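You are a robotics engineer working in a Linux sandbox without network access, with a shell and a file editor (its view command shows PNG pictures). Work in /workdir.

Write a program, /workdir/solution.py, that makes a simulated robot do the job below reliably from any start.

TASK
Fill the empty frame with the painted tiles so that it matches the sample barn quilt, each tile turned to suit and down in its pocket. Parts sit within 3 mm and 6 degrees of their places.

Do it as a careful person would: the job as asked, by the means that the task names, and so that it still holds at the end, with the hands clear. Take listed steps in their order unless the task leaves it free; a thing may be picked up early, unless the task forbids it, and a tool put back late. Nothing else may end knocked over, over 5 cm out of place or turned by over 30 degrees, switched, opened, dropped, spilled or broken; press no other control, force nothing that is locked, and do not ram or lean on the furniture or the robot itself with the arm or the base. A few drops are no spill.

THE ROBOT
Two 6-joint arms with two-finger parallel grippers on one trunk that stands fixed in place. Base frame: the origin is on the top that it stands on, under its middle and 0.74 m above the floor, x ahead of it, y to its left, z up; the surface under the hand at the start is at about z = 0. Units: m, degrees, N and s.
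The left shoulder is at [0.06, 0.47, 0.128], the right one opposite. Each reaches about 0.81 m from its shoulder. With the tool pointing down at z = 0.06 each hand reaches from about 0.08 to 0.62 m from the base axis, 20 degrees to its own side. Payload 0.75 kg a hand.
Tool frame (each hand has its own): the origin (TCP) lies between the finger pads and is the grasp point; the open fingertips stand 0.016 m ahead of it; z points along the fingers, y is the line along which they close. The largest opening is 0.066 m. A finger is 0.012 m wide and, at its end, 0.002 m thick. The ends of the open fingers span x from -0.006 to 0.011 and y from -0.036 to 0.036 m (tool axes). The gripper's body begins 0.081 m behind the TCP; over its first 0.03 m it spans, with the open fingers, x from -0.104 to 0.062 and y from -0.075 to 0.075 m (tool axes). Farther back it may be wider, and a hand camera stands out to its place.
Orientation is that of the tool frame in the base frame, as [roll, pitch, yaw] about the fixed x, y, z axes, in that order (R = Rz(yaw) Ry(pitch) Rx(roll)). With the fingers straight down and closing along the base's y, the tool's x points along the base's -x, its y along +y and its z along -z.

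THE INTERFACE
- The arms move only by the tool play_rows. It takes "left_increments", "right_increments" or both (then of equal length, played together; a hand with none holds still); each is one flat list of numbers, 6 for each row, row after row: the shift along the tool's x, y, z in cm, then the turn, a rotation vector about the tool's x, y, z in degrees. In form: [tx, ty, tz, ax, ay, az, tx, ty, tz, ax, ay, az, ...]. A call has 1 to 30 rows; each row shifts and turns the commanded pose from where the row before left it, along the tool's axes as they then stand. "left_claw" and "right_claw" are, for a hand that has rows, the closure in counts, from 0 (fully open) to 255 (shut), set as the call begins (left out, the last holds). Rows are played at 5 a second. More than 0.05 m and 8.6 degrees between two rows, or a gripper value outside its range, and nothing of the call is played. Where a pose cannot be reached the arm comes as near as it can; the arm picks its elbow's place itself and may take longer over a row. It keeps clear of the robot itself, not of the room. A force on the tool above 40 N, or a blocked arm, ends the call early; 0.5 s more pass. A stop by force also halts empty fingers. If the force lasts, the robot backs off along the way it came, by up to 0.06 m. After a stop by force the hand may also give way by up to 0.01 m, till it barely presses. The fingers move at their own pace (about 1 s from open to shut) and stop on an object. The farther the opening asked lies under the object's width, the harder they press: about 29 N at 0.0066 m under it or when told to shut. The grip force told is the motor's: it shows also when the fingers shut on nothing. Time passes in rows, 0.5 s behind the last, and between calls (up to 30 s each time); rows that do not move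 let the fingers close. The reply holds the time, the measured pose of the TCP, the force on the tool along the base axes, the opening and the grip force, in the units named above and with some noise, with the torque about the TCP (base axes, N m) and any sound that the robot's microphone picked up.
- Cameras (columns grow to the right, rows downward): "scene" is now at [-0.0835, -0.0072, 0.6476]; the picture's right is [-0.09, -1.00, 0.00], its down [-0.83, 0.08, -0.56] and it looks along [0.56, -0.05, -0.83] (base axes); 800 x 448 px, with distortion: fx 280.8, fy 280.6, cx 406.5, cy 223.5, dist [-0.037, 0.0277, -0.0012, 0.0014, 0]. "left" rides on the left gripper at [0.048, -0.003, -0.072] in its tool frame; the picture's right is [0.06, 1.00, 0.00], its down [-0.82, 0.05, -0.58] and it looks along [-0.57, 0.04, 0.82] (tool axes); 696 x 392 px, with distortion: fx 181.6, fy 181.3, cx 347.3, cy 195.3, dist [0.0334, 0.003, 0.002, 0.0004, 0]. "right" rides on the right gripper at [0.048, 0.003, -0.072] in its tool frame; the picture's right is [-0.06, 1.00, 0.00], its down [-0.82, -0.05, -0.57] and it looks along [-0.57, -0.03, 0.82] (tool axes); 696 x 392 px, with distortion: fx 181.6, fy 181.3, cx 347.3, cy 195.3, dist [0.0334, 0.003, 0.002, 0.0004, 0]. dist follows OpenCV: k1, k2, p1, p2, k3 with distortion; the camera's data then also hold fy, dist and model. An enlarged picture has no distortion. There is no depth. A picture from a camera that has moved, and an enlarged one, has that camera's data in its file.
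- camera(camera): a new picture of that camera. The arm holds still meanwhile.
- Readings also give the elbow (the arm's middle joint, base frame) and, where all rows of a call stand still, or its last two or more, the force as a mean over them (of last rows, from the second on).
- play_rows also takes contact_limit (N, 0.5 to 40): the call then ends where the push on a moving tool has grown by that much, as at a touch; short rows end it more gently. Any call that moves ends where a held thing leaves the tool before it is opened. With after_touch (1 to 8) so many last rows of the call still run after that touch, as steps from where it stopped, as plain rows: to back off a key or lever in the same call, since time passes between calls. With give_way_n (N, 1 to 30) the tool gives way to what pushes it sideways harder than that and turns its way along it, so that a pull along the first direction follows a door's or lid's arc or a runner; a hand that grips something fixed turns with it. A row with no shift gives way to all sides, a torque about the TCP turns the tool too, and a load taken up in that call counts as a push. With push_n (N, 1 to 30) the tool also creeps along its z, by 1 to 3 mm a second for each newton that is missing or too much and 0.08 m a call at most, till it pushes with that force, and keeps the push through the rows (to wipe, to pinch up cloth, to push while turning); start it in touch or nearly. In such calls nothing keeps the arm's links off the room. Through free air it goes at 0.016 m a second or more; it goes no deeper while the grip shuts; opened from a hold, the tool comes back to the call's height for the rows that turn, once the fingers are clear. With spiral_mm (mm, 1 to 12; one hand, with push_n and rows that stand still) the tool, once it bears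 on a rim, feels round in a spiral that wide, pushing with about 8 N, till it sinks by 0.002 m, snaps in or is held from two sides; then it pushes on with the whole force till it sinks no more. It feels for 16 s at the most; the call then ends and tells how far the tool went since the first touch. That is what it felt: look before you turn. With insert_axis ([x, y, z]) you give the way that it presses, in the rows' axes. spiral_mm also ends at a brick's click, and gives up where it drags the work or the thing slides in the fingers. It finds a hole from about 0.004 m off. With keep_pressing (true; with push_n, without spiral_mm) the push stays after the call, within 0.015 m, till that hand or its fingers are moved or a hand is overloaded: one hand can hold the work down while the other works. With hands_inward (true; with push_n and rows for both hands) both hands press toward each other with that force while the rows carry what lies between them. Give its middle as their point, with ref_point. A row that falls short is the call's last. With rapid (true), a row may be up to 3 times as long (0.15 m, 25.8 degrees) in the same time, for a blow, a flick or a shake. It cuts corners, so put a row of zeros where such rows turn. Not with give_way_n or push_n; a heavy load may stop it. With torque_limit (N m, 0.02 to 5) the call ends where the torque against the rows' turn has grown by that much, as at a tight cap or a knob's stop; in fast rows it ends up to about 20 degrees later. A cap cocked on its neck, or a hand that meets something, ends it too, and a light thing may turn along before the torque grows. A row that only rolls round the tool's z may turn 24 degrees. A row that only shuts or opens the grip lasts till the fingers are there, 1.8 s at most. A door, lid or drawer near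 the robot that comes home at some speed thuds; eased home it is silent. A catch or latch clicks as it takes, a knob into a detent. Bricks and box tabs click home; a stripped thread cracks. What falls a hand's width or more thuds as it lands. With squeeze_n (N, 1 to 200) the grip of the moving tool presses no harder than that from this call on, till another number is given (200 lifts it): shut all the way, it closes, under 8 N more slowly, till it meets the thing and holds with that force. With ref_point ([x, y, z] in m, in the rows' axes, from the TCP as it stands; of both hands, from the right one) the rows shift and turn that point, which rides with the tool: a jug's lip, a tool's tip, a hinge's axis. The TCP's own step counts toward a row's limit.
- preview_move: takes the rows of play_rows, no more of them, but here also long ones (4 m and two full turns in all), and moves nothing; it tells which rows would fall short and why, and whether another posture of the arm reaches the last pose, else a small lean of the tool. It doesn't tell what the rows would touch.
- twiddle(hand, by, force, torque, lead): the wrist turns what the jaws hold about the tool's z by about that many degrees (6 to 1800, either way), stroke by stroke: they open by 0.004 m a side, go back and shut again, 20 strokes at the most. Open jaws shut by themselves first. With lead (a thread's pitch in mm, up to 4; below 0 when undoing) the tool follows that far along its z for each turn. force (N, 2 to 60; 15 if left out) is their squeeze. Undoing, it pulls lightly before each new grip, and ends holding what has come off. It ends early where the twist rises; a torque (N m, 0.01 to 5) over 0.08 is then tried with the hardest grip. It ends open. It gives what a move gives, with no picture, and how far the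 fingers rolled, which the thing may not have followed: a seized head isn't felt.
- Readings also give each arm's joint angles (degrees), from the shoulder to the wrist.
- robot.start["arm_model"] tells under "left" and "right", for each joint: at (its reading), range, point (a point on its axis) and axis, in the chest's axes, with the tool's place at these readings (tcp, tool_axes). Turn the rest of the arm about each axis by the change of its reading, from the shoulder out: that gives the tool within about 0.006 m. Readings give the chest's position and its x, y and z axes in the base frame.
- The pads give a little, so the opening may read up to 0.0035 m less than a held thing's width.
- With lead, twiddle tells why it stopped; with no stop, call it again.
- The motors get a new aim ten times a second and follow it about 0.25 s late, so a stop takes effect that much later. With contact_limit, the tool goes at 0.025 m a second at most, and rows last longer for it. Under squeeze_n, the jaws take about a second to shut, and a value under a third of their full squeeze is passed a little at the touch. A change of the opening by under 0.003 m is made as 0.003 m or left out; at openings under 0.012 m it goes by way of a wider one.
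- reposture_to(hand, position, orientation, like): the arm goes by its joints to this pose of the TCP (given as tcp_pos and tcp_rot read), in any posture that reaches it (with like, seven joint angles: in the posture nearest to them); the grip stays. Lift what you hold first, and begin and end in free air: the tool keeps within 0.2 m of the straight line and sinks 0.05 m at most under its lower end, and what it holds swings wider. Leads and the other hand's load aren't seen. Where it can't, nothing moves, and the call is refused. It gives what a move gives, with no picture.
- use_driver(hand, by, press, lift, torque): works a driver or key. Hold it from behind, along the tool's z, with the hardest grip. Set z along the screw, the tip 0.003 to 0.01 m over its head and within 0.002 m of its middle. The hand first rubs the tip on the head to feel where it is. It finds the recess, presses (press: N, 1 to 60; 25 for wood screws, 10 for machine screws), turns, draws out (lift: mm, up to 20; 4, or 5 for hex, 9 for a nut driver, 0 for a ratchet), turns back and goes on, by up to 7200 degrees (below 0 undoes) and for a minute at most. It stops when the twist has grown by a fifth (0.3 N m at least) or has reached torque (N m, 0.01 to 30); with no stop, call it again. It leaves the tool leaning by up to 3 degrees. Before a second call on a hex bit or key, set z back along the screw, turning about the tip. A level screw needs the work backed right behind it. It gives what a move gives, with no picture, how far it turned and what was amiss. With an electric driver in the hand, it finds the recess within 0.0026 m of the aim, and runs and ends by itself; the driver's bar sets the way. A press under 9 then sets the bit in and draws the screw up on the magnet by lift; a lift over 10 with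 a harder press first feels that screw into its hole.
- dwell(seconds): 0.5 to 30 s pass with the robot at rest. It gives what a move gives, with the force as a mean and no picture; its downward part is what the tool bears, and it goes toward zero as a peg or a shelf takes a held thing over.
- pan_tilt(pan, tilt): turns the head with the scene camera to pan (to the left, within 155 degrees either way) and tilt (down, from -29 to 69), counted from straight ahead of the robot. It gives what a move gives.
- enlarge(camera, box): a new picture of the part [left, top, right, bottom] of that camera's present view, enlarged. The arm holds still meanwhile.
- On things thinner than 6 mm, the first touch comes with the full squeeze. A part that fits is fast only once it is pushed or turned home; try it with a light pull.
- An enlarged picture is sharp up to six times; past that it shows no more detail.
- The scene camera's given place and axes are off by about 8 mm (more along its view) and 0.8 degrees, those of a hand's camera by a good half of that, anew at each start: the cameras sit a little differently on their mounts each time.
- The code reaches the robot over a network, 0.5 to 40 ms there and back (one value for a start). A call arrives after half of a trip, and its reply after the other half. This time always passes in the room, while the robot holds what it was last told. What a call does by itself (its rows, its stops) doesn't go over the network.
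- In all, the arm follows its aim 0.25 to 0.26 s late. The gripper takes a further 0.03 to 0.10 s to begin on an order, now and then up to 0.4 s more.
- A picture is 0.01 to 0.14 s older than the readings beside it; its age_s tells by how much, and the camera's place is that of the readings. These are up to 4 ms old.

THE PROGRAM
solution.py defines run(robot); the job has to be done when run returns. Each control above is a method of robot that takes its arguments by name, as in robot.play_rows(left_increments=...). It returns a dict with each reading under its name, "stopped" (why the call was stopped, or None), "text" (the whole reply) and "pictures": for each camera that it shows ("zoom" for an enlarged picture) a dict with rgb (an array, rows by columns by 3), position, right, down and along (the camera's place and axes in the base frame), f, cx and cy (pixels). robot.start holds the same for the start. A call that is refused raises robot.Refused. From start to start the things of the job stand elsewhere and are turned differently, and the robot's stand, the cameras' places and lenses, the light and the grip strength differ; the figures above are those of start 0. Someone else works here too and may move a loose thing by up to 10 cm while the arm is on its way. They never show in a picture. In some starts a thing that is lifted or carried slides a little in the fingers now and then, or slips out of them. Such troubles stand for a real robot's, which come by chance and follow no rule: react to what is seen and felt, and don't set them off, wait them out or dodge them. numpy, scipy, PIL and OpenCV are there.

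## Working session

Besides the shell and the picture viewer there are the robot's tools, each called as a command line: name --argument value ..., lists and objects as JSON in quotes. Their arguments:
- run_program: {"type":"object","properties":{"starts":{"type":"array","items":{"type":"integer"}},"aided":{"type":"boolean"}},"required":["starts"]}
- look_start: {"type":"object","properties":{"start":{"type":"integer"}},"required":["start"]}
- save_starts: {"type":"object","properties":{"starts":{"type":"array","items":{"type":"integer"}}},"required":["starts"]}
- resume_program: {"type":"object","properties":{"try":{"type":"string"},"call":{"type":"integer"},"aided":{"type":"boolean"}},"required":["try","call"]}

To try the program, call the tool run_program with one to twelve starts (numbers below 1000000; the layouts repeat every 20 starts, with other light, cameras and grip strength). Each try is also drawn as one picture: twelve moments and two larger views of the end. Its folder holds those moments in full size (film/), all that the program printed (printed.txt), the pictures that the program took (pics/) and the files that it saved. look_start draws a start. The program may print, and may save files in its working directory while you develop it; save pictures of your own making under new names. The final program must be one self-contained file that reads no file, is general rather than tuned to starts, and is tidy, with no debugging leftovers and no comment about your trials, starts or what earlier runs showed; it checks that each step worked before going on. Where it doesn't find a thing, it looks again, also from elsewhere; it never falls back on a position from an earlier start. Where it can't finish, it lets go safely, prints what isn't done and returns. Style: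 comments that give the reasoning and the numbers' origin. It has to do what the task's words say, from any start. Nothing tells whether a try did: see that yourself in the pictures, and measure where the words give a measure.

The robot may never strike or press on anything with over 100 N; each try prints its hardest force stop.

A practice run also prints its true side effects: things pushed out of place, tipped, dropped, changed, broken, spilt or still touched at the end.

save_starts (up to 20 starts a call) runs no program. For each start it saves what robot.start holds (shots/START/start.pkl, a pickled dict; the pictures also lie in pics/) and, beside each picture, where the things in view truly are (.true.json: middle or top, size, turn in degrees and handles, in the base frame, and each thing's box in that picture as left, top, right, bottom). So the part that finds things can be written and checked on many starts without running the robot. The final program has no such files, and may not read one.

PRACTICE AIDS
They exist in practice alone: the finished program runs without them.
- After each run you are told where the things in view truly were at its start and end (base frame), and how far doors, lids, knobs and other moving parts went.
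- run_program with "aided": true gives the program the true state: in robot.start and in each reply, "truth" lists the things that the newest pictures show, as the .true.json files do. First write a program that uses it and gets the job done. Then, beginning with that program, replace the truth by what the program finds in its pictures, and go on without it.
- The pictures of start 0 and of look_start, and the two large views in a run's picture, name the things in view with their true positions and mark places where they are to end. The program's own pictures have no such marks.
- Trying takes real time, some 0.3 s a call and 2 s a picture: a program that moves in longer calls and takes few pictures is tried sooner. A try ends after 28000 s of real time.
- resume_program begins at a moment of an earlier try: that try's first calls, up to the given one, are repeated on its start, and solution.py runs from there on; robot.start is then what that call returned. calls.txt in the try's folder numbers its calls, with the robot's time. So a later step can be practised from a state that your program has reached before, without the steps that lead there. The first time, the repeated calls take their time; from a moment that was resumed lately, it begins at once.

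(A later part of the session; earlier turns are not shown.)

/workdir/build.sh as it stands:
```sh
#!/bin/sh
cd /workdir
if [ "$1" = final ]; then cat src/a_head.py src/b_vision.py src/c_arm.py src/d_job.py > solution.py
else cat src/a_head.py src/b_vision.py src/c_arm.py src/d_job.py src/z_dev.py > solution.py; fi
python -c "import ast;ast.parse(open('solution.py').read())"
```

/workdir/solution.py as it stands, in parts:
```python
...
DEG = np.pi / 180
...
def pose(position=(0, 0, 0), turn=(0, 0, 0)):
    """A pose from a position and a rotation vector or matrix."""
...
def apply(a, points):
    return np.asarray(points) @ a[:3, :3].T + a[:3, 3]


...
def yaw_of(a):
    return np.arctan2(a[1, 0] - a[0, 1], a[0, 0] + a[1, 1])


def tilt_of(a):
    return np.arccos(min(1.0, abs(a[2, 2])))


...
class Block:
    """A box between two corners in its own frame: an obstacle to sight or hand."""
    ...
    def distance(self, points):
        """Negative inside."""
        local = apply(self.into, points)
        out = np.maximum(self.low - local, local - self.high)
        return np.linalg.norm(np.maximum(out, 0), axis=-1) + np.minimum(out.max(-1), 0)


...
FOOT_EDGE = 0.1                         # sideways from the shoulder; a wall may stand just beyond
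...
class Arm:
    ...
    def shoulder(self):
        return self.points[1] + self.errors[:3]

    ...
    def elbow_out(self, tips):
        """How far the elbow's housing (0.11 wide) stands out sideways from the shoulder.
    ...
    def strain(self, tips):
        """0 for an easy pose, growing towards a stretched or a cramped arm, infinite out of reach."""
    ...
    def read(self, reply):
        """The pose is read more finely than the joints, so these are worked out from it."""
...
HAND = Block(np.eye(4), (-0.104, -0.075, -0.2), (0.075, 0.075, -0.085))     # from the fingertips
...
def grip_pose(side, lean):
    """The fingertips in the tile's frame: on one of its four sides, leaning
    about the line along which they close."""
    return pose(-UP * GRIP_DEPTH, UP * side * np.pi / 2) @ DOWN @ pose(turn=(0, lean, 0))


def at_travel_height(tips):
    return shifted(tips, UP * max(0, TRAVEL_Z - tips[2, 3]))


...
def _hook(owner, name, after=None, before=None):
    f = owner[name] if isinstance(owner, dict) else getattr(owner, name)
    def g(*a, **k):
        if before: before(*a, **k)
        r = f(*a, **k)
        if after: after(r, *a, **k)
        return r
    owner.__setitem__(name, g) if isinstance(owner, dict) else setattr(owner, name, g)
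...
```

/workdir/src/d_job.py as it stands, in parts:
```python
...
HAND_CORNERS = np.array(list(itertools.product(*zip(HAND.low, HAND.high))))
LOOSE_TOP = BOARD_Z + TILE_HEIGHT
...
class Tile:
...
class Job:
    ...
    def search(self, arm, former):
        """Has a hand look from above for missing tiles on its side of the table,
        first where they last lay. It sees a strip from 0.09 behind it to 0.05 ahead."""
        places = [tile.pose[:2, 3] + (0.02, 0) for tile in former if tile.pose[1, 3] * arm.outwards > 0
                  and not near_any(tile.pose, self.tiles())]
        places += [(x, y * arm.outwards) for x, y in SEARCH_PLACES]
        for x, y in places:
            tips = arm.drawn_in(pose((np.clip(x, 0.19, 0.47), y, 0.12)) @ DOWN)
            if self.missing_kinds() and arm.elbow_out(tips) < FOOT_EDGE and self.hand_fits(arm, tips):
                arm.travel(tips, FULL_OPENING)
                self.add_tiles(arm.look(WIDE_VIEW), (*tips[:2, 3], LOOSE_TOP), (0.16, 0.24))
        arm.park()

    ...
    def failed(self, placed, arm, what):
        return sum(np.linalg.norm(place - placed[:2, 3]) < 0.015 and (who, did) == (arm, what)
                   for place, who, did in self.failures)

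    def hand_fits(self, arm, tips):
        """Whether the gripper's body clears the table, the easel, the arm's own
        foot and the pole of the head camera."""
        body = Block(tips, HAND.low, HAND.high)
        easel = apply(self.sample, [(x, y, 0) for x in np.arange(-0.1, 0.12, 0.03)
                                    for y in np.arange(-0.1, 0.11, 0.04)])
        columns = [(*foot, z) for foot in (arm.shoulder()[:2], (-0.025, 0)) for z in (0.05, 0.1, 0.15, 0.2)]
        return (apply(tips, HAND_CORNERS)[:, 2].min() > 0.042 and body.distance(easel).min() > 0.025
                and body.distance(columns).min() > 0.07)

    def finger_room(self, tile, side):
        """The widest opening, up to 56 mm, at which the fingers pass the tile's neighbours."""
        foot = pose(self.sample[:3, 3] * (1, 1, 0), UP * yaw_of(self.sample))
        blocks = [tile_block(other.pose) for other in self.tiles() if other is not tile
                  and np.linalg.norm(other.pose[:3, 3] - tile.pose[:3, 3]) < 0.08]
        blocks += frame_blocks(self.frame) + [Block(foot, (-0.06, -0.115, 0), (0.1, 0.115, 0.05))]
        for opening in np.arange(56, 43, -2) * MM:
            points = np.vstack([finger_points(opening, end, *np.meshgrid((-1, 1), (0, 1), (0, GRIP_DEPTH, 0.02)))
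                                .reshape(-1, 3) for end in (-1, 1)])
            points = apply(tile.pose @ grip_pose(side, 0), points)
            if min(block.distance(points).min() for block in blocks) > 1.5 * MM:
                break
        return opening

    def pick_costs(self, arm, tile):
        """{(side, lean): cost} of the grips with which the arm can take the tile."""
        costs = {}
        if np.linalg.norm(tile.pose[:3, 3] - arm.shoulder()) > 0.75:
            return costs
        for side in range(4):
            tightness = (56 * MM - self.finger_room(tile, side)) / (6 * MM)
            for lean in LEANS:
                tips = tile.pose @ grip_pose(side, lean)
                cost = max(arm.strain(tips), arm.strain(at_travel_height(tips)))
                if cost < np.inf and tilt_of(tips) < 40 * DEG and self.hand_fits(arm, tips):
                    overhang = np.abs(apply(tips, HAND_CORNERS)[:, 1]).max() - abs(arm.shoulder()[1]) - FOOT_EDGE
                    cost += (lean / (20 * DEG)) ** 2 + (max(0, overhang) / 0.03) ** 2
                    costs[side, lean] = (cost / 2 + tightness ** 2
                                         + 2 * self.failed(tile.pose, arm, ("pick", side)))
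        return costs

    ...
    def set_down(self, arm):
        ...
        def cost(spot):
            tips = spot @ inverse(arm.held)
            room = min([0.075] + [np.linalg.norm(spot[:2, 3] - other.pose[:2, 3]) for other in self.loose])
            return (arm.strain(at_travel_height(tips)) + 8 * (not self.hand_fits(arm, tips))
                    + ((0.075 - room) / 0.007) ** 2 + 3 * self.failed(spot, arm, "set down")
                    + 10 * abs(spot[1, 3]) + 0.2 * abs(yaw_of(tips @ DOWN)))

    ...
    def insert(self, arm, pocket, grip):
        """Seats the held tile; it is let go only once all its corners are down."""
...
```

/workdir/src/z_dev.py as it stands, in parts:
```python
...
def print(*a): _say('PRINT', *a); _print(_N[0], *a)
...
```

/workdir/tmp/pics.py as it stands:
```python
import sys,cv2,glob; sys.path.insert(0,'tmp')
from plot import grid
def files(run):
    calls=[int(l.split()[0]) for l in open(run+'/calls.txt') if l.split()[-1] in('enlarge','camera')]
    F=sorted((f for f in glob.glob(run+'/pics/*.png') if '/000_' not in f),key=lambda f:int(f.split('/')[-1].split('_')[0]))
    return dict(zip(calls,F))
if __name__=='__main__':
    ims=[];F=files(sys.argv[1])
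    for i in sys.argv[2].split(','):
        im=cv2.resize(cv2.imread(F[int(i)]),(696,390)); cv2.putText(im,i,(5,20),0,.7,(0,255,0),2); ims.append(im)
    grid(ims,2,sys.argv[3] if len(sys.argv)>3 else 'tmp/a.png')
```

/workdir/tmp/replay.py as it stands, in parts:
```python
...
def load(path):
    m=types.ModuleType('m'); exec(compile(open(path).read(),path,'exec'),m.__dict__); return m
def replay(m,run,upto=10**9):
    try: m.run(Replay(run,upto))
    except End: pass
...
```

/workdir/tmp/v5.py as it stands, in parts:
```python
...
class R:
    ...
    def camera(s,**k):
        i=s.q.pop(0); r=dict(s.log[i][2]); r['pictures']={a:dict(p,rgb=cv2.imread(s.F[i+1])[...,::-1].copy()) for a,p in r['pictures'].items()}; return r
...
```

View /workdir/runs/015_start56/film.png

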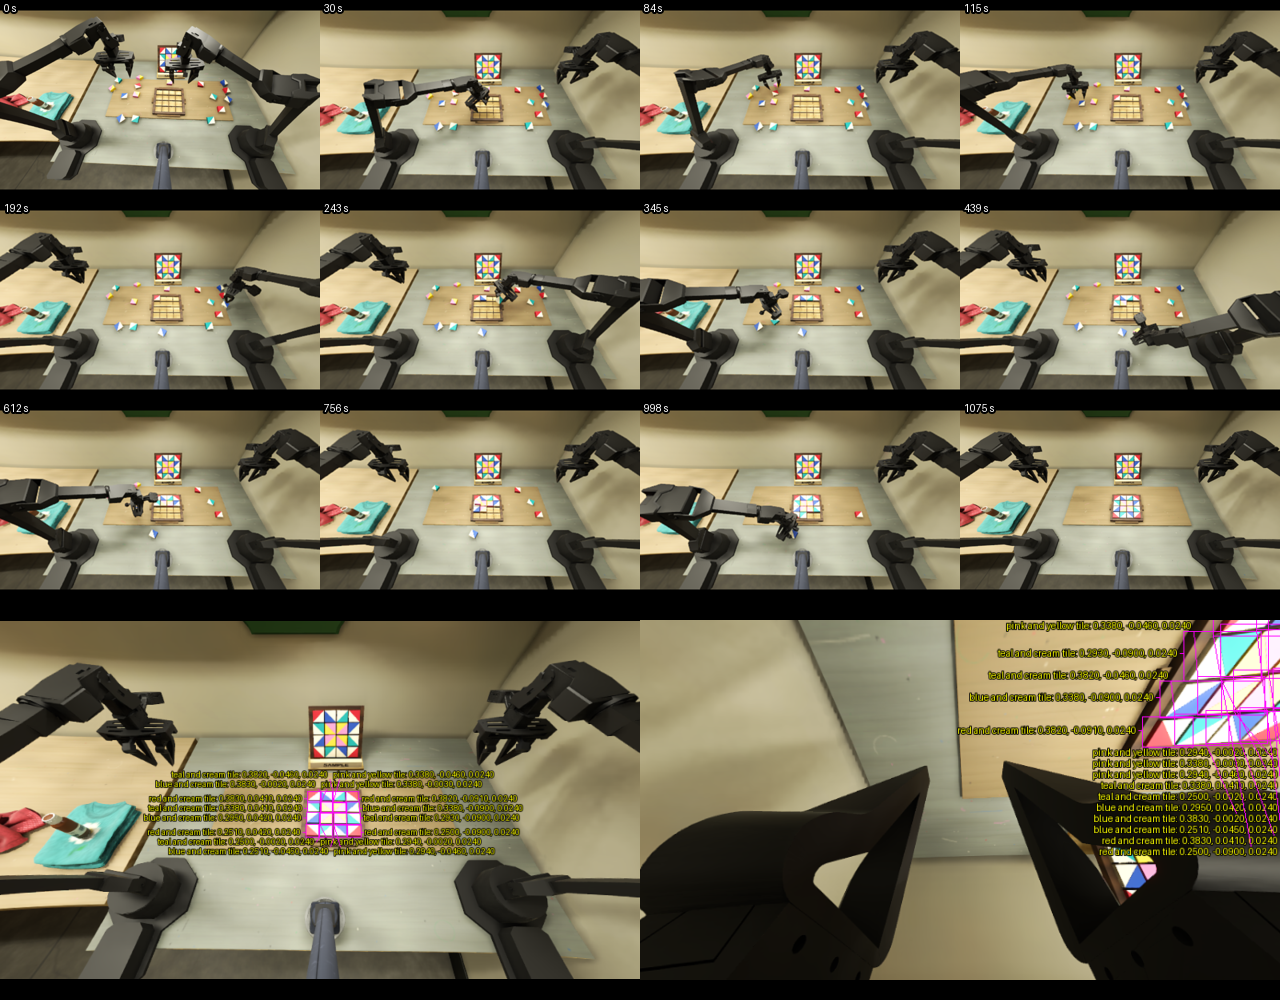

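```bash
cd /workdir && for s in 56 44 40; do echo == $s; grep "DROP\|PICK\|INSERT\|SETDOWN\|STOPPED" runs/015_start$s/trace.txt | grep -B2 -A3 "DROP\|STOPPED" | cut -c1-100; done; ls runs/015_start56 runs/015_start56/film
```

```text
== 56
52 PICK left blue [348. 279.  24.] tilt 1 0 10 t 108.3
58 INSERT (0, 1) left lean 10 yaw 89
60 DROP [381.  -6.  68.] 25 31
70 PICK right blue [381. -33.  37.] tilt 3 2 -10 t 139.7
77 SETDOWN
87 PICK right blue [ 336. -424.   27.] tilt 2 0 -10 t 178.3
--
143 PICK left teal [181. 176.  24.] tilt 12 1 0 t 299.0
150 INSERT (1, 0) left lean 0 yaw -1
152 DROP [221. 176.  71.] 8 29
161 PICK left teal [221. 171.  26.] tilt 1 2 0 t 332.0
167 INSERT (1, 0) left lean 0 yaw 89
180 PICK left pink [364. 198.  24.] tilt 1 0 0 t 375.0
--
232 PICK right blue [ 491. -443.   22.] tilt 13 0 0 t 487.8
239 INSERT (1, 3) right lean 0 yaw -1
241 DROP [ 362. -186.   70.] 25 39
250 PICK right blue [149.   2.  19.] tilt 1 1 0 t 521.3
262 PICK right blue [ 379. -217.   25.] tilt 1 1 0 t 549.6
268 INSERT (1, 3) right lean 0 yaw 89
--
317 PICK left pink [524. 196.  24.] tilt 17 3 -10 t 668.8
324 INSERT (2, 2) left lean -10 yaw -1
326 DROP [324.  11.  71.] 25 37
362 PICK left pink [349.  31.  42.] tilt 1 0 10 t 756.1
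369 SETDOWN
383 PICK right pink [147. -32.  20.] tilt 2 0 0 t 805.4
--
437 PICK left teal [491. 358.  22.] tilt 0 0 0 t 911.4
444 INSERT (3, 1) left lean 0 yaw -1
447 DROP [273.  42.  71.] 34 45
457 PICK left teal [306. 134.  26.] tilt 1 1 0 t 949.4
463 INSERT (3, 1) left lean 0 yaw 89
475 PICK left blue [139.  54.  20.] tilt 1 2 10 t 988.1
== 44
68 PICK right blue [ 465. -102.   24.] tilt 2 0 -10 t 144.8
76 INSERT (0, 1) right lean -10 yaw 91
78 DROP [391. -23.  70.] 12 21
88 PICK right blue [386. -69.  36.] tilt 3 0 0 t 181.0
94 SETDOWN
105 PICK left blue [223. 180.  24.] tilt 0 0 10 t 223.5
--
182 PICK right red [383. -82.  36.] tilt 9 0 0 t 395.5
188 SETDOWN
190 STOPPED stopped in row 6 (right hand): the held thing left the tool; the commanded pose is now t
199 PICK right red [ 425. -371.   21.] tilt 1 1 0 t 425.3
205 INSERT (0, 3) right lean 0 yaw 1
207 DROP [ 404. -280.   70.] 8 24
216 PICK right red [ 357. -331.   23.] tilt 1 0 0 t 456.8
222 INSERT (0, 3) right lean 0 yaw -89
233 PICK left teal [383. 348.  22.] tilt 1 1 0 t 501.2
--
267 PICK right pink [ 315. -273.   25.] tilt 1 0 0 t 566.8
274 INSERT (1, 2) right lean 0 yaw -179
276 DROP [335. -72.  72.] 22 32
285 PICK right pink [343. -96.  37.] tilt 19 3 -10 t 600.2
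295 SETDOWN
306 PICK right pink [147.  88.  21.] tilt 1 3 0 t 647.9
--
362 PICK left pink [298. 288.  26.] tilt 1 0 0 t 766.3
368 INSERT (2, 1) left lean 0 yaw 1
370 DROP [293.  41.  70.] 18 27
380 PICK left pink [311. 114.  25.] tilt 26 1 0 t 796.1
386 INSERT (2, 1) left lean 0 yaw 91
397 PICK left pink [459. 135.  24.] tilt 1 0 10 t 835.0
--
449 PICK left red [143.  -2.  18.] tilt 1 1 0 t 940.0
455 INSERT (3, 0) left lean 0 yaw -179
457 DROP [228.  12.  69.] 13 33
467 PICK left red [240.   4.  39.] tilt 15 1 -10 t 969.2
474 SETDOWN
484 PICK left red [148.   0.  20.] tilt 2 2 0 t 1008.1
== 40
55 PICK right blue [ 522. -334.   22.] tilt 21 0 -10 t 115.6
63 INSERT (0, 1) right lean -10 yaw 90
65 DROP [ 392. -156.   70.] 20 33
100 PICK left blue [503.  85.  23.] tilt 1 0 20 t 210.5
108 SETDOWN
115 PICK right blue [143.  -1.  17.] tilt 0 1 0 t 243.4
--
175 PICK left teal [371. 223.  21.] tilt 1 1 0 t 369.0
182 INSERT (1, 0) left lean 0 yaw 0
185 DROP [337.   7.  70.] 32 42
215 PICK left teal [367.  48.  24.] tilt 0 0 -10 t 461.2
223 INSERT (1, 0) left lean -10 yaw -90
236 PICK left pink [284. 236.  24.] tilt 1 0 -10 t 498.4
--
287 PICK right blue [ 329. -225.   24.] tilt 1 0 0 t 604.6
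294 INSERT (1, 3) right lean 0 yaw 0
296 DROP [ 336. -148.   58.] 22 25
335 PICK left blue [299. 119.  22.] tilt 1 0 0 t 709.4
343 INSERT (2, 0) left lean 0 yaw 180
355 PICK left pink [223. 102.  23.] tilt 0 1 10 t 746.6
--
396 PICK right red [ 179. -234.   24.] tilt 13 1 0 t 832.7
402 INSERT (3, 0) right lean 0 yaw 180
404 DROP [249. -20.  69.] 17 24
440 PICK right red [255. -82.  37.] tilt 4 1 0 t 921.8
447 SETDOWN
484 PICK left red [145.   2.  18.] tilt 4 1 0 t 1020.9
runs/015_start56:
calls.txt
film
film.png
log.pkl
pics
printed.txt
solution.py
trace.txt

runs/015_start56/film:
00_0s.png
01_30s.png
02_84s.png
03_115s.png
04_192s.png
05_243s.png
06_345s.png
07_439s.png
08_612s.png
09_756s.png
10_998s.png
11_1075s.png
```

```bash
cd /workdir && python - <<'EOF'
import sys,cv2; sys.path.insert(0,'tmp')
from pics import *
F=files('runs/015_start56'); k=sorted(F); print([i for i in k if 435<i<475],k[-3:])
EOF
python tmp/pics.py runs/015_start56 441,461,465,473 tmp/b.png 2>&1 | tail -1
```

```text
[437, 440, 442, 455, 456, 457, 459, 461, 465, 472] [510, 513, 518]
KeyError: 441
```

```bash
cd /workdir && python tmp/pics.py runs/015_start56 442,461,472,518 tmp/a.png
```

```text
(no output)
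```

View /workdir/tmp/a.png

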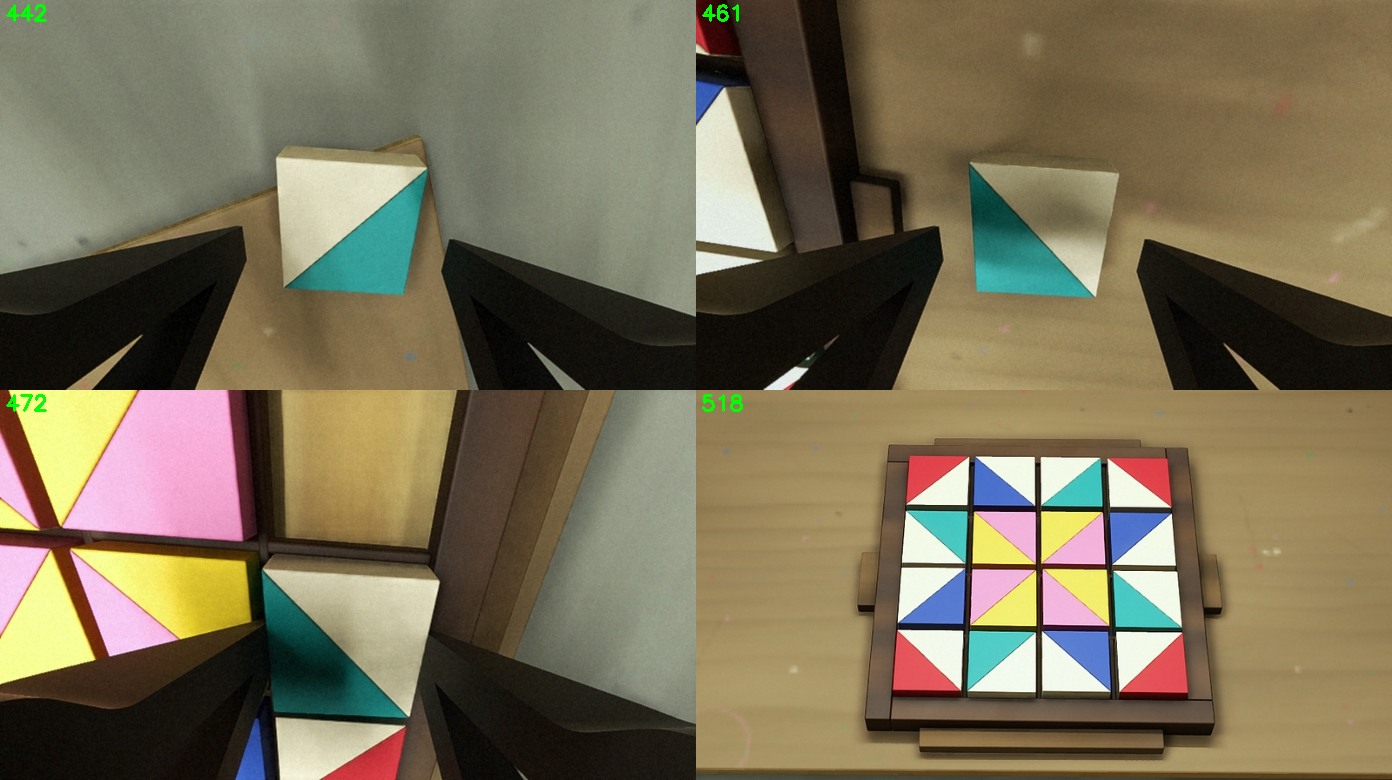

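```bash
cd /workdir && grep "survey" runs/015_start40/trace.txt | cut -c1-330; echo; grep "survey\|PRINT" runs/015_start50/trace.txt | tail -6 | cut -c1-200; python - <<'EOF'
import sys,cv2; sys.path.insert(0,'tmp')
from pics import *
F=files('runs/015_start40'); k=sorted(F); print(k[:24],[i for i in k if 546<i<580])
EOF
```

```text
36 survey 0 16 p284,236,24/1 p223,101,24/1 b503,85,23/1 t371,223,21/1 t414,63,23/1 p524,274,22/15 b299,119,22/1 r452,324,20/20 t365,-348,24/1 p494,-80,24/1 t214,-319,27/1 b329,-225,24/1 r480,-436,24/1 b522,-334,22/21 r180,-234,24/14 r455,-153,25/1
100 survey 1 14 p284,236,24/1 p223,101,24/1 b503,85,23/1 t371,223,21/1 b299,119,22/1 t414,63,23/1 p525,274,21/15 t365,-348,24/1 b329,-225,24/1 p494,-80,24/1 r480,-436,24/1 t214,-319,26/0 r180,-234,24/13 r454,-153,26/0
215 survey 4 12 p284,236,24/1 p223,101,24/1 t367,48,24/0 b299,119,22/1 p525,274,21/15 t416,63,24/1 t366,-349,24/1 p494,-80,24/1 r180,-234,24/13 b329,-225,24/1 r454,-153,26/0 b386,-205,33/17
333 survey 7 8 b341,-150,30/1 p223,102,23/0 b299,119,22/1 t417,64,23/1 t365,-348,24/0 p494,-80,24/1 r179,-234,24/13 r454,-152,26/0
440 survey 11 4 r255,-82,37/4 t417,63,22/1 p493,-80,24/1 r455,-154,24/1
484 survey 11 4 r145,2,18/4 t417,63,22/1 p494,-80,24/1 r455,-154,24/1
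579 survey 14 1 p493,-81,24/1
610 survey 14 1 p493,-81,24/1
641 survey 14 1 p493,-81,24/1
672 survey 14 1 p493,-81,24/1
703 survey 14 1 p493,-81,24/1
734 survey 14 1 p493,-81,24/1
765 survey 14 1 p493,-81,24/1

478 survey 12 2 t298,2,44/1 b379,-93,33/4
521 survey 12 3 p292,3,32/1 t145,-1,16/1 b379,-93,33/4
564 PRINT Looking again: no tile in reach for the empty pockets
570 survey 15 1 r387,-120,24/1
592 survey 16 0 
594 PRINT The quilt is complete.
[4, 5, 6, 8, 10, 12, 14, 17, 21, 23, 25, 27, 30, 34, 35, 36, 38, 40, 45, 52, 55, 58, 60, 72] [551, 552, 553, 555, 557, 559, 561, 563, 565, 568, 570, 572, 574, 576, 578]
```

```bash
cd /workdir && python tmp/pics.py runs/015_start40 551,553,6,572 tmp/a.png; cat > tmp/r2.py <<'EOF'
import sys; sys.path.insert(0,'tmp')
from replay import *
np.set_printoptions(precision=3,suppress=True,linewidth=200)
m=load('runs/015_start40/solution.py'); J=[]
m._hook(m.Job,'survey',lambda r,s:J.append(s))
replay(m,'runs/015_start40',38); j=J[0]
t=[t for t in j.loose if t.kind=='pink' and t.pose[1,3]<0][0]; print(t.pose,j.sample,j.frame)
for arm in j.arms:
  for side in range(4):
    o=[]
    for lean in m.LEANS:
        tips=t.pose@m.grip_pose(side,lean); body=m.Block(tips,m.HAND.low,m.HAND.high)
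        easel = m.apply(j.sample, [(x, y, 0) for x in np.arange(-0.1, 0.12, 0.03) for y in np.arange(-0.1, 0.11, 0.04)])
        o.append('%d:%.1f/%d/%d'%(round(lean/m.DEG),max(arm.strain(tips),arm.strain(m.at_travel_height(tips))),body.distance(easel).min()*1e3,m.apply(tips,m.HAND_CORNERS)[:,2].min()*1e3))
    print(arm.side,side,round(m.yaw_of(t.pose@m.grip_pose(side,0)@m.DOWN)/m.DEG),o)
EOF
python tmp/r2.py
```

```text
calls 38 real 11 cpu 11 INSERT 0 TRY 0 SETDOWN 0 INSPECT 0 survey 1
[[ 0.68  0.73  0.01  0.49]
 [-0.73  0.68  0.01 -0.08]
 [-0.   -0.02  1.    0.02]
 [ 0.    0.    0.    1.  ]] [[ 0.31  0.   -0.95  0.6 ]
 [ 0.    1.    0.   -0.08]
 [ 0.95  0.    0.31  0.12]
 [ 0.    0.    0.    1.  ]] [[ 1.    0.    0.    0.31]
 [-0.    1.    0.   -0.08]
 [ 0.    0.    1.    0.01]
 [ 0.    0.    0.    1.  ]]
left 0 -47 ['0:inf/-11/101', '10:inf/-17/81', '-10:inf/4/87', '20:inf/-34/60', '-20:inf/16/71', '30:inf/-44/37', '-30:inf/20/53']
left 1 43 ['0:inf/-12/100', '10:inf/-20/81', '-10:inf/4/89', '20:inf/-35/59', '-20:inf/14/73', '30:inf/-50/37', '-30:inf/22/55']
left 2 133 ['0:inf/8/101', '10:inf/9/82', '-10:inf/-9/86', '20:inf/18/61', '-20:inf/-17/70', '30:inf/36/38', '-30:inf/-32/52']
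left 3 -137 ['0:inf/8/101', '10:inf/8/84', '-10:inf/-8/86', '20:inf/20/63', '-20:inf/-20/70', '30:inf/39/41', '-30:inf/-32/51']
right 0 -47 ['0:inf/-11/101', '10:inf/-17/81', '-10:inf/4/87', '20:inf/-34/60', '-20:inf/16/71', '30:inf/-44/37', '-30:inf/20/53']
right 1 43 ['0:inf/-12/100', '10:inf/-20/81', '-10:2.9/4/89', '20:inf/-35/59', '-20:0.7/14/73', '30:inf/-50/37', '-30:0.0/22/55']
right 2 133 ['0:inf/8/101', '10:inf/9/82', '-10:inf/-9/86', '20:inf/18/61', '-20:inf/-17/70', '30:inf/36/38', '-30:inf/-32/52']
right 3 -137 ['0:inf/8/101', '10:inf/8/84', '-10:inf/-8/86', '20:inf/20/63', '-20:inf/-20/70', '30:inf/39/41', '-30:inf/-32/51']
```

View /workdir/tmp/a.png

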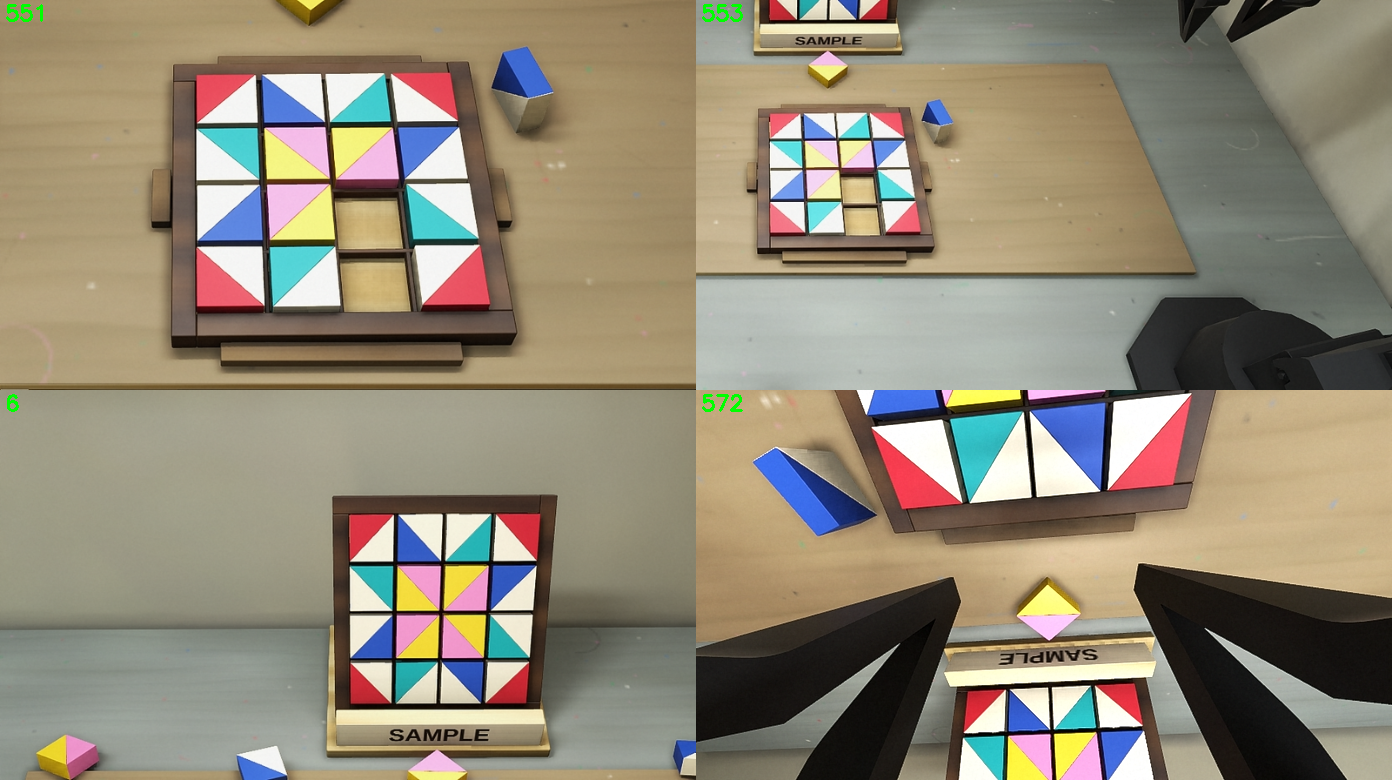

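```bash
cd /workdir && python - <<'EOF'
p='src/d_job.py'; s=open(p).read()
old=s[s.index('    def hand_fits('):s.index('    def finger_room(')]
new='''    def crowding(self, arm, tips):
        """0 while the gripper's body is well clear of the tiles' tops, the easel and the
        wall; growing as it comes near; infinite where it might touch them, the
        arm's own foot or the pole of the head camera."""
        body, corners = Block(tips, HAND.low, HAND.high), apply(tips, HAND_CORNERS)
        easel = apply(self.sample, [(x, y, 0) for x in np.arange(-0.1, 0.12, 0.03)
                                    for y in np.arange(-0.1, 0.11, 0.04)])
        columns = [(*foot, z) for foot in (arm.shoulder()[:2], (-0.025, 0)) for z in (0.05, 0.1, 0.15, 0.2)]
        gaps = np.array([corners[:, 2].min() - LOOSE_TOP, body.distance(easel).min()])
        if gaps.min() < 0.008 or body.distance(columns).min() < 0.07:
            return np.inf
        overhang = np.abs(corners[:, 1]).max() - abs(arm.shoulder()[1]) - FOOT_EDGE
        return np.sum((np.maximum(0, 0.028 - gaps) / 0.005) ** 2) + (max(0, overhang) / 0.03) ** 2

'''
s=s.replace(old,new)
old=s[s.index('                if cost < np.inf and tilt_of(tips) < 40 * DEG and self.hand_fits'):s.index('        return costs\n\n    def place_costs')]
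new='''                cost += self.crowding(arm, tips) + (lean / (20 * DEG)) ** 2
                if cost < np.inf and tilt_of(tips) < 40 * DEG:
                    costs[side, lean] = cost / 2 + tightness ** 2 + 2 * self.failed(tile.pose, arm, ("pick", side))
'''
s=s.replace(old,new)
s=s.replace("arm.elbow_out(tips) < FOOT_EDGE and self.hand_fits(arm, tips):","arm.elbow_out(tips) < FOOT_EDGE and self.crowding(arm, tips) < 2:")
s=s.replace("8 * (not self.hand_fits(arm, tips))","min(8, self.crowding(arm, tips))")
open(p,'w').write(s)
EOF
./build.sh; cat > tmp/cover.py <<'EOF'
import sys,pickle,numpy as np; sys.path.insert(0,'tmp')
from replay import load
m=load('solution.py'); D=m.DEG
class R: pass
r=R(); r.start=pickle.load(open('shots/0/start.pkl','rb')); j=m.Job(r)
fx,fy,sx=map(float,sys.argv[1:4])
j.frame=m.pose((fx,fy,0.015)); j.sample=m.pose((sx,fy,0.12))@m.pose(turn=(0,-72*D,0))
ys=np.arange(0.56,-0.57,-0.035)
print('     '+' '.join('%3d'%round(y*100) for y in ys))
for x in np.arange(0.6,0.09,-0.03):
    o=[]
    for y in ys:
        worst=0
        for yaw in (0,22,45,67):
            t=m.Tile('red',m.pose((x,y,0.027),m.UP*yaw*D))
            arms=[a for a in j.arms if a.outwards*y>-0.15]
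            worst=max(worst,min([c for a in arms for c in j.pick_costs(a,t).values()],default=np.inf))
            if worst==np.inf: break
        o.append('  X' if worst==np.inf else '%3d'%min(999,round(worst)))
    print('%.2f '%x+' '.join(o))
EOF
OMP_NUM_THREADS=1 python tmp/cover.py 0.316 -0.078 0.6
```

```text
      56  52  49  45  42  38  35  31  28  24  21  17  14  10   7   3   0  -4  -7 -11 -14 -18 -21 -25 -28 -32 -35 -39 -42 -46 -49 -53 -56
0.60   4   2   1   0   0   0   0   1   1   1   1   2   2   X   X   X   X   X   X   X   X   X   X   X   2   1   0   0   0   0   1   2   4
0.57   3   1   0   0   0   0   0   0   0   1   1   1   1   3  13   X   X   X   X   X   X   X   X   5   1   0   0   0   0   0   0   1   3
0.54   3   1   0   0   0   0   0   0   0   0   0   1   1   2   5  12   X   X   X   X   X   X   5   1   0   0   0   0   0   0   0   1   3
0.51   3   1   0   0   0   0   0   0   0   0   0   0   1   1   1   3  11  10   9   7   6   2   1   0   0   0   0   0   0   0   0   1   3
0.48   3   1   0   0   0   0   0   0   0   0   0   0   0   1   1   2   2   2   1   1   1   0   0   0   0   0   0   0   0   0   0   1   3
0.45   3   1   0   0   0   0   0   0   0   0   0   0   0   0   1   1   2   1   1   0   0   0   0   0   0   0   0   0   0   0   0   1   3
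0.42   3   1   0   0   0   0   0   0   0   0   0   0   0   0   0   1   5   5   4   4   4   4   0   0   0   0   0   0   0   0   0   1   3
0.39   3   1   0   0   0   0   0   0   0   0   0   0   0   0   0   4   5   4   4   4   4   4   0   0   0   0   0   0   0   0   0   1   3
0.36   3   1   0   0   0   0   0   0   0   0   0   0   0   0   0   4   5   4   4   4   4   4   0   0   0   0   0   0   0   0   0   1   3
0.33   3   1   0   0   0   0   0   0   0   0   0   0   0   0   0   4   4   4   4   4   4   4   0   0   0   0   0   0   0   0   0   1   3
0.30   3   1   0   0   0   0   0   0   0   0   0   0   0   0   0   4   4   4   4   4   4   4   0   0   0   0   0   0   0   0   0   1   3
0.27   3   1   0   0   0   0   0   0   0   0   0   0   0   0   0   4   4   4   4   4   4   4   0   0   0   0   0   0   0   0   0   1   3
0.24   4   1   0   0   0   0   0   0   0   0   0   0   0   0   0   4   4   4   4   4   4   4   0   0   0   0   0   0   0   0   0   1   4
0.21   4   2   1   1   0   0   0   0   0   0   0   0   0   0   0   0   4   4   4   4   4   4   0   0   0   0   0   0   0   1   1   2   4
0.18   7   9  11   5   4   4   1   0   0   0   0   0   0   0   0   0   0   0   0   0   0   0   0   0   0   0   1   4   4   5  11   9   7
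0.15  17   X   X   X   X   6   4   1   0   0   0   0   0   0   0   0   0   0   0   0   0   0   0   0   0   1   4   6   X   X   X   X  17
0.12   X   X   X   X   X   X   5   1   0   0   0   0   0   0   0   0   0   0   0   0   0   0   0   0   0   1   5   X   X   X   X   X   X
```

```bash
cd /workdir && grep "survey\|PRINT\|DROP\|PICK\|INSPECT" runs/015_start50/trace.txt | cut -c1-250 | tail -32; grep -B16 "^478 survey" runs/015_start50/trace.txt | cut -c1-120
```

```text
166 PICK left pink [473. 285.  26.] tilt 0 0 0 t 326.9
183 PICK left pink [286. 280.  24.] tilt 0 0 0 t 358.3
199 PICK right blue [ 470. -167.   27.] tilt 0 1 0 t 385.6
209 DROP [348. -59.  72.] 13 21
211 PRINT Looking again: injected drop
246 survey 7 8 b246,359,22/1 p318,397,25/0 b449,421,24/1 b379,-95,34/4 t175,-230,22/13 r394,-221,22/2 t461,-77,26/1 p267,-360,24/1
246 PICK left blue [246. 359.  22.] tilt 1 0 -10 t 489.3
259 PICK right blue [143.  -2.  17.] tilt 0 0 0 t 521.4
281 PICK left blue [449. 421.  24.] tilt 1 0 0 t 565.9
302 PICK left pink [318. 397.  25.] tilt 0 0 0 t 607.7
322 PICK right pink [ 267. -360.   24.] tilt 1 0 0 t 643.4
331 DROP [286. -91.  71.] 16 27
333 PRINT Looking again: injected drop
366 survey 10 5 p285,-126,24/1 t174,-229,22/13 b379,-94,33/4 r394,-220,22/2 t461,-77,26/1
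366 PICK right pink [ 285. -126.   24.] tilt 1 1 0 t 732.2
383 PICK right teal [ 174. -229.   22.] tilt 13 0 0 t 763.0
401 PICK right red [ 394. -220.   22.] tilt 2 0 0 t 798.6
414 PICK left red [142.   1.  18.] tilt 0 3 0 t 826.0
432 PICK right teal [461. -77.  26.] tilt 1 0 -10 t 866.8
442 DROP [277.  25.  70.] 20 30
444 PRINT Looking again: injected drop
478 survey 12 2 t298,2,44/1 b379,-93,33/4
478 PICK left teal [298.   2.  44.] tilt 1 3 -10 t 963.1
521 survey 12 3 p292,3,32/1 t145,-1,16/1 b379,-93,33/4
521 INSPECT (2, 2)
524 PICK left teal [145.  -1.  16.] tilt 1 0 10 t 1057.2
545 PICK right blue [379. -93.  33.] tilt 4 1 0 t 1100.8
564 PRINT Looking again: no tile in reach for the empty pockets
570 survey 15 1 r387,-120,24/1
570 PICK right red [ 387. -120.   24.] tilt 1 0 0 t 1148.0
592 survey 16 0 
594 PRINT The quilt is complete.
450     headtile 0.87 46 [-1.2  1.6 -0.3  0.1  0.6 -0.1] z 32.7
450     headtile 0.95 52 [-0.9  1.  -0.2 -1.3  0.5 -0.5] z 32.8
453   move l [360. 460. 120.] err [-0.4 -0.2 -1.2  0.1 -0.1 -0.1] el 115 F [-0.2, 0.2, 3.1] gap 65.8  2
455   move l [470. 270. 120.] err [-3.1 -1.6 -1.1 -0.1 -0.1  0.1] el 77 F [-7.1, 2.4, -1.6] gap 65.8  4
457   move l [420.  80. 120.] err [-1.6  2.3 -0.3 -0.2 -0.  -0.2] el 48 F [-8.4, 8.3, -3.5] gap 65.8  3
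459   move l [290.  50. 120.] err [-0.   0.1  0.2 -0.2 -0.1 -0.1] el 71 F [4.7, -8.7, 0.7] gap 65.8  2
461   move l [190. 100. 120.] err [ 0.7 -0.3 -0.9 -0.   0.  -0.2] el 96 F [3.0, -6.4, 0.3] gap 65.8  2
463   move l [280. 300. 120.] err [-1.5  0.6 -0.1  0.2 -0.1 -0.1] el 120 F [4.4, -3.1, -1.2] gap 65.8  3
465   move l [330. 420. 240.] err [-0.5 -1.2  0.2 -0.  -0.2  0.1] el 99 F [-3.2, 1.0, -3.6] gap 65.8  2
466   move r [ 360. -460.  120.] err [ 0.6 -1.8  1.4 -0.1  0.  -0.1] el 114 F [0.9, -0.4, 2.6] gap 65.8  2
468   move r [ 470. -270.  120.] err [ 1.1 -1.2  1.3 -0.2 -0.1  0.1] el 76 F [-7.7, -3.5, -2.1] gap 65.8  4
470   move r [420. -80. 120.] err [-3.1  2.5 -1.6  0.2 -0.1  0.4] el 48 F [-8.6, -9.3, -4.2] gap 65.8  3
472   move r [290. -50. 120.] err [ 0.2  2.1  0.9  0.2 -0.1 -0. ] el 70 F [5.5, 9.7, 1.5] gap 65.8  2
474   move r [ 190. -100.  120.] err [-0.7  0.4 -0.7  0.2 -0.1 -0.1] el 96 F [2.9, 7.5, 1.3] gap 65.8  2
476   move r [ 280. -300.  120.] err [ 0.5 -1.6  1.4  0.2 -0.4  0.1] el 119 F [5.3, 4.5, 0.3] gap 65.8  3
478   move r [ 330. -420.  240.] err [ 0.2  0.9 -0.4 -0.1 -0.3 -0. ] el 99 F [-5.1, -1.2, -3.7] gap 65.8  2
478 survey 12 2 t298,2,44/1 b379,-93,33/4
```

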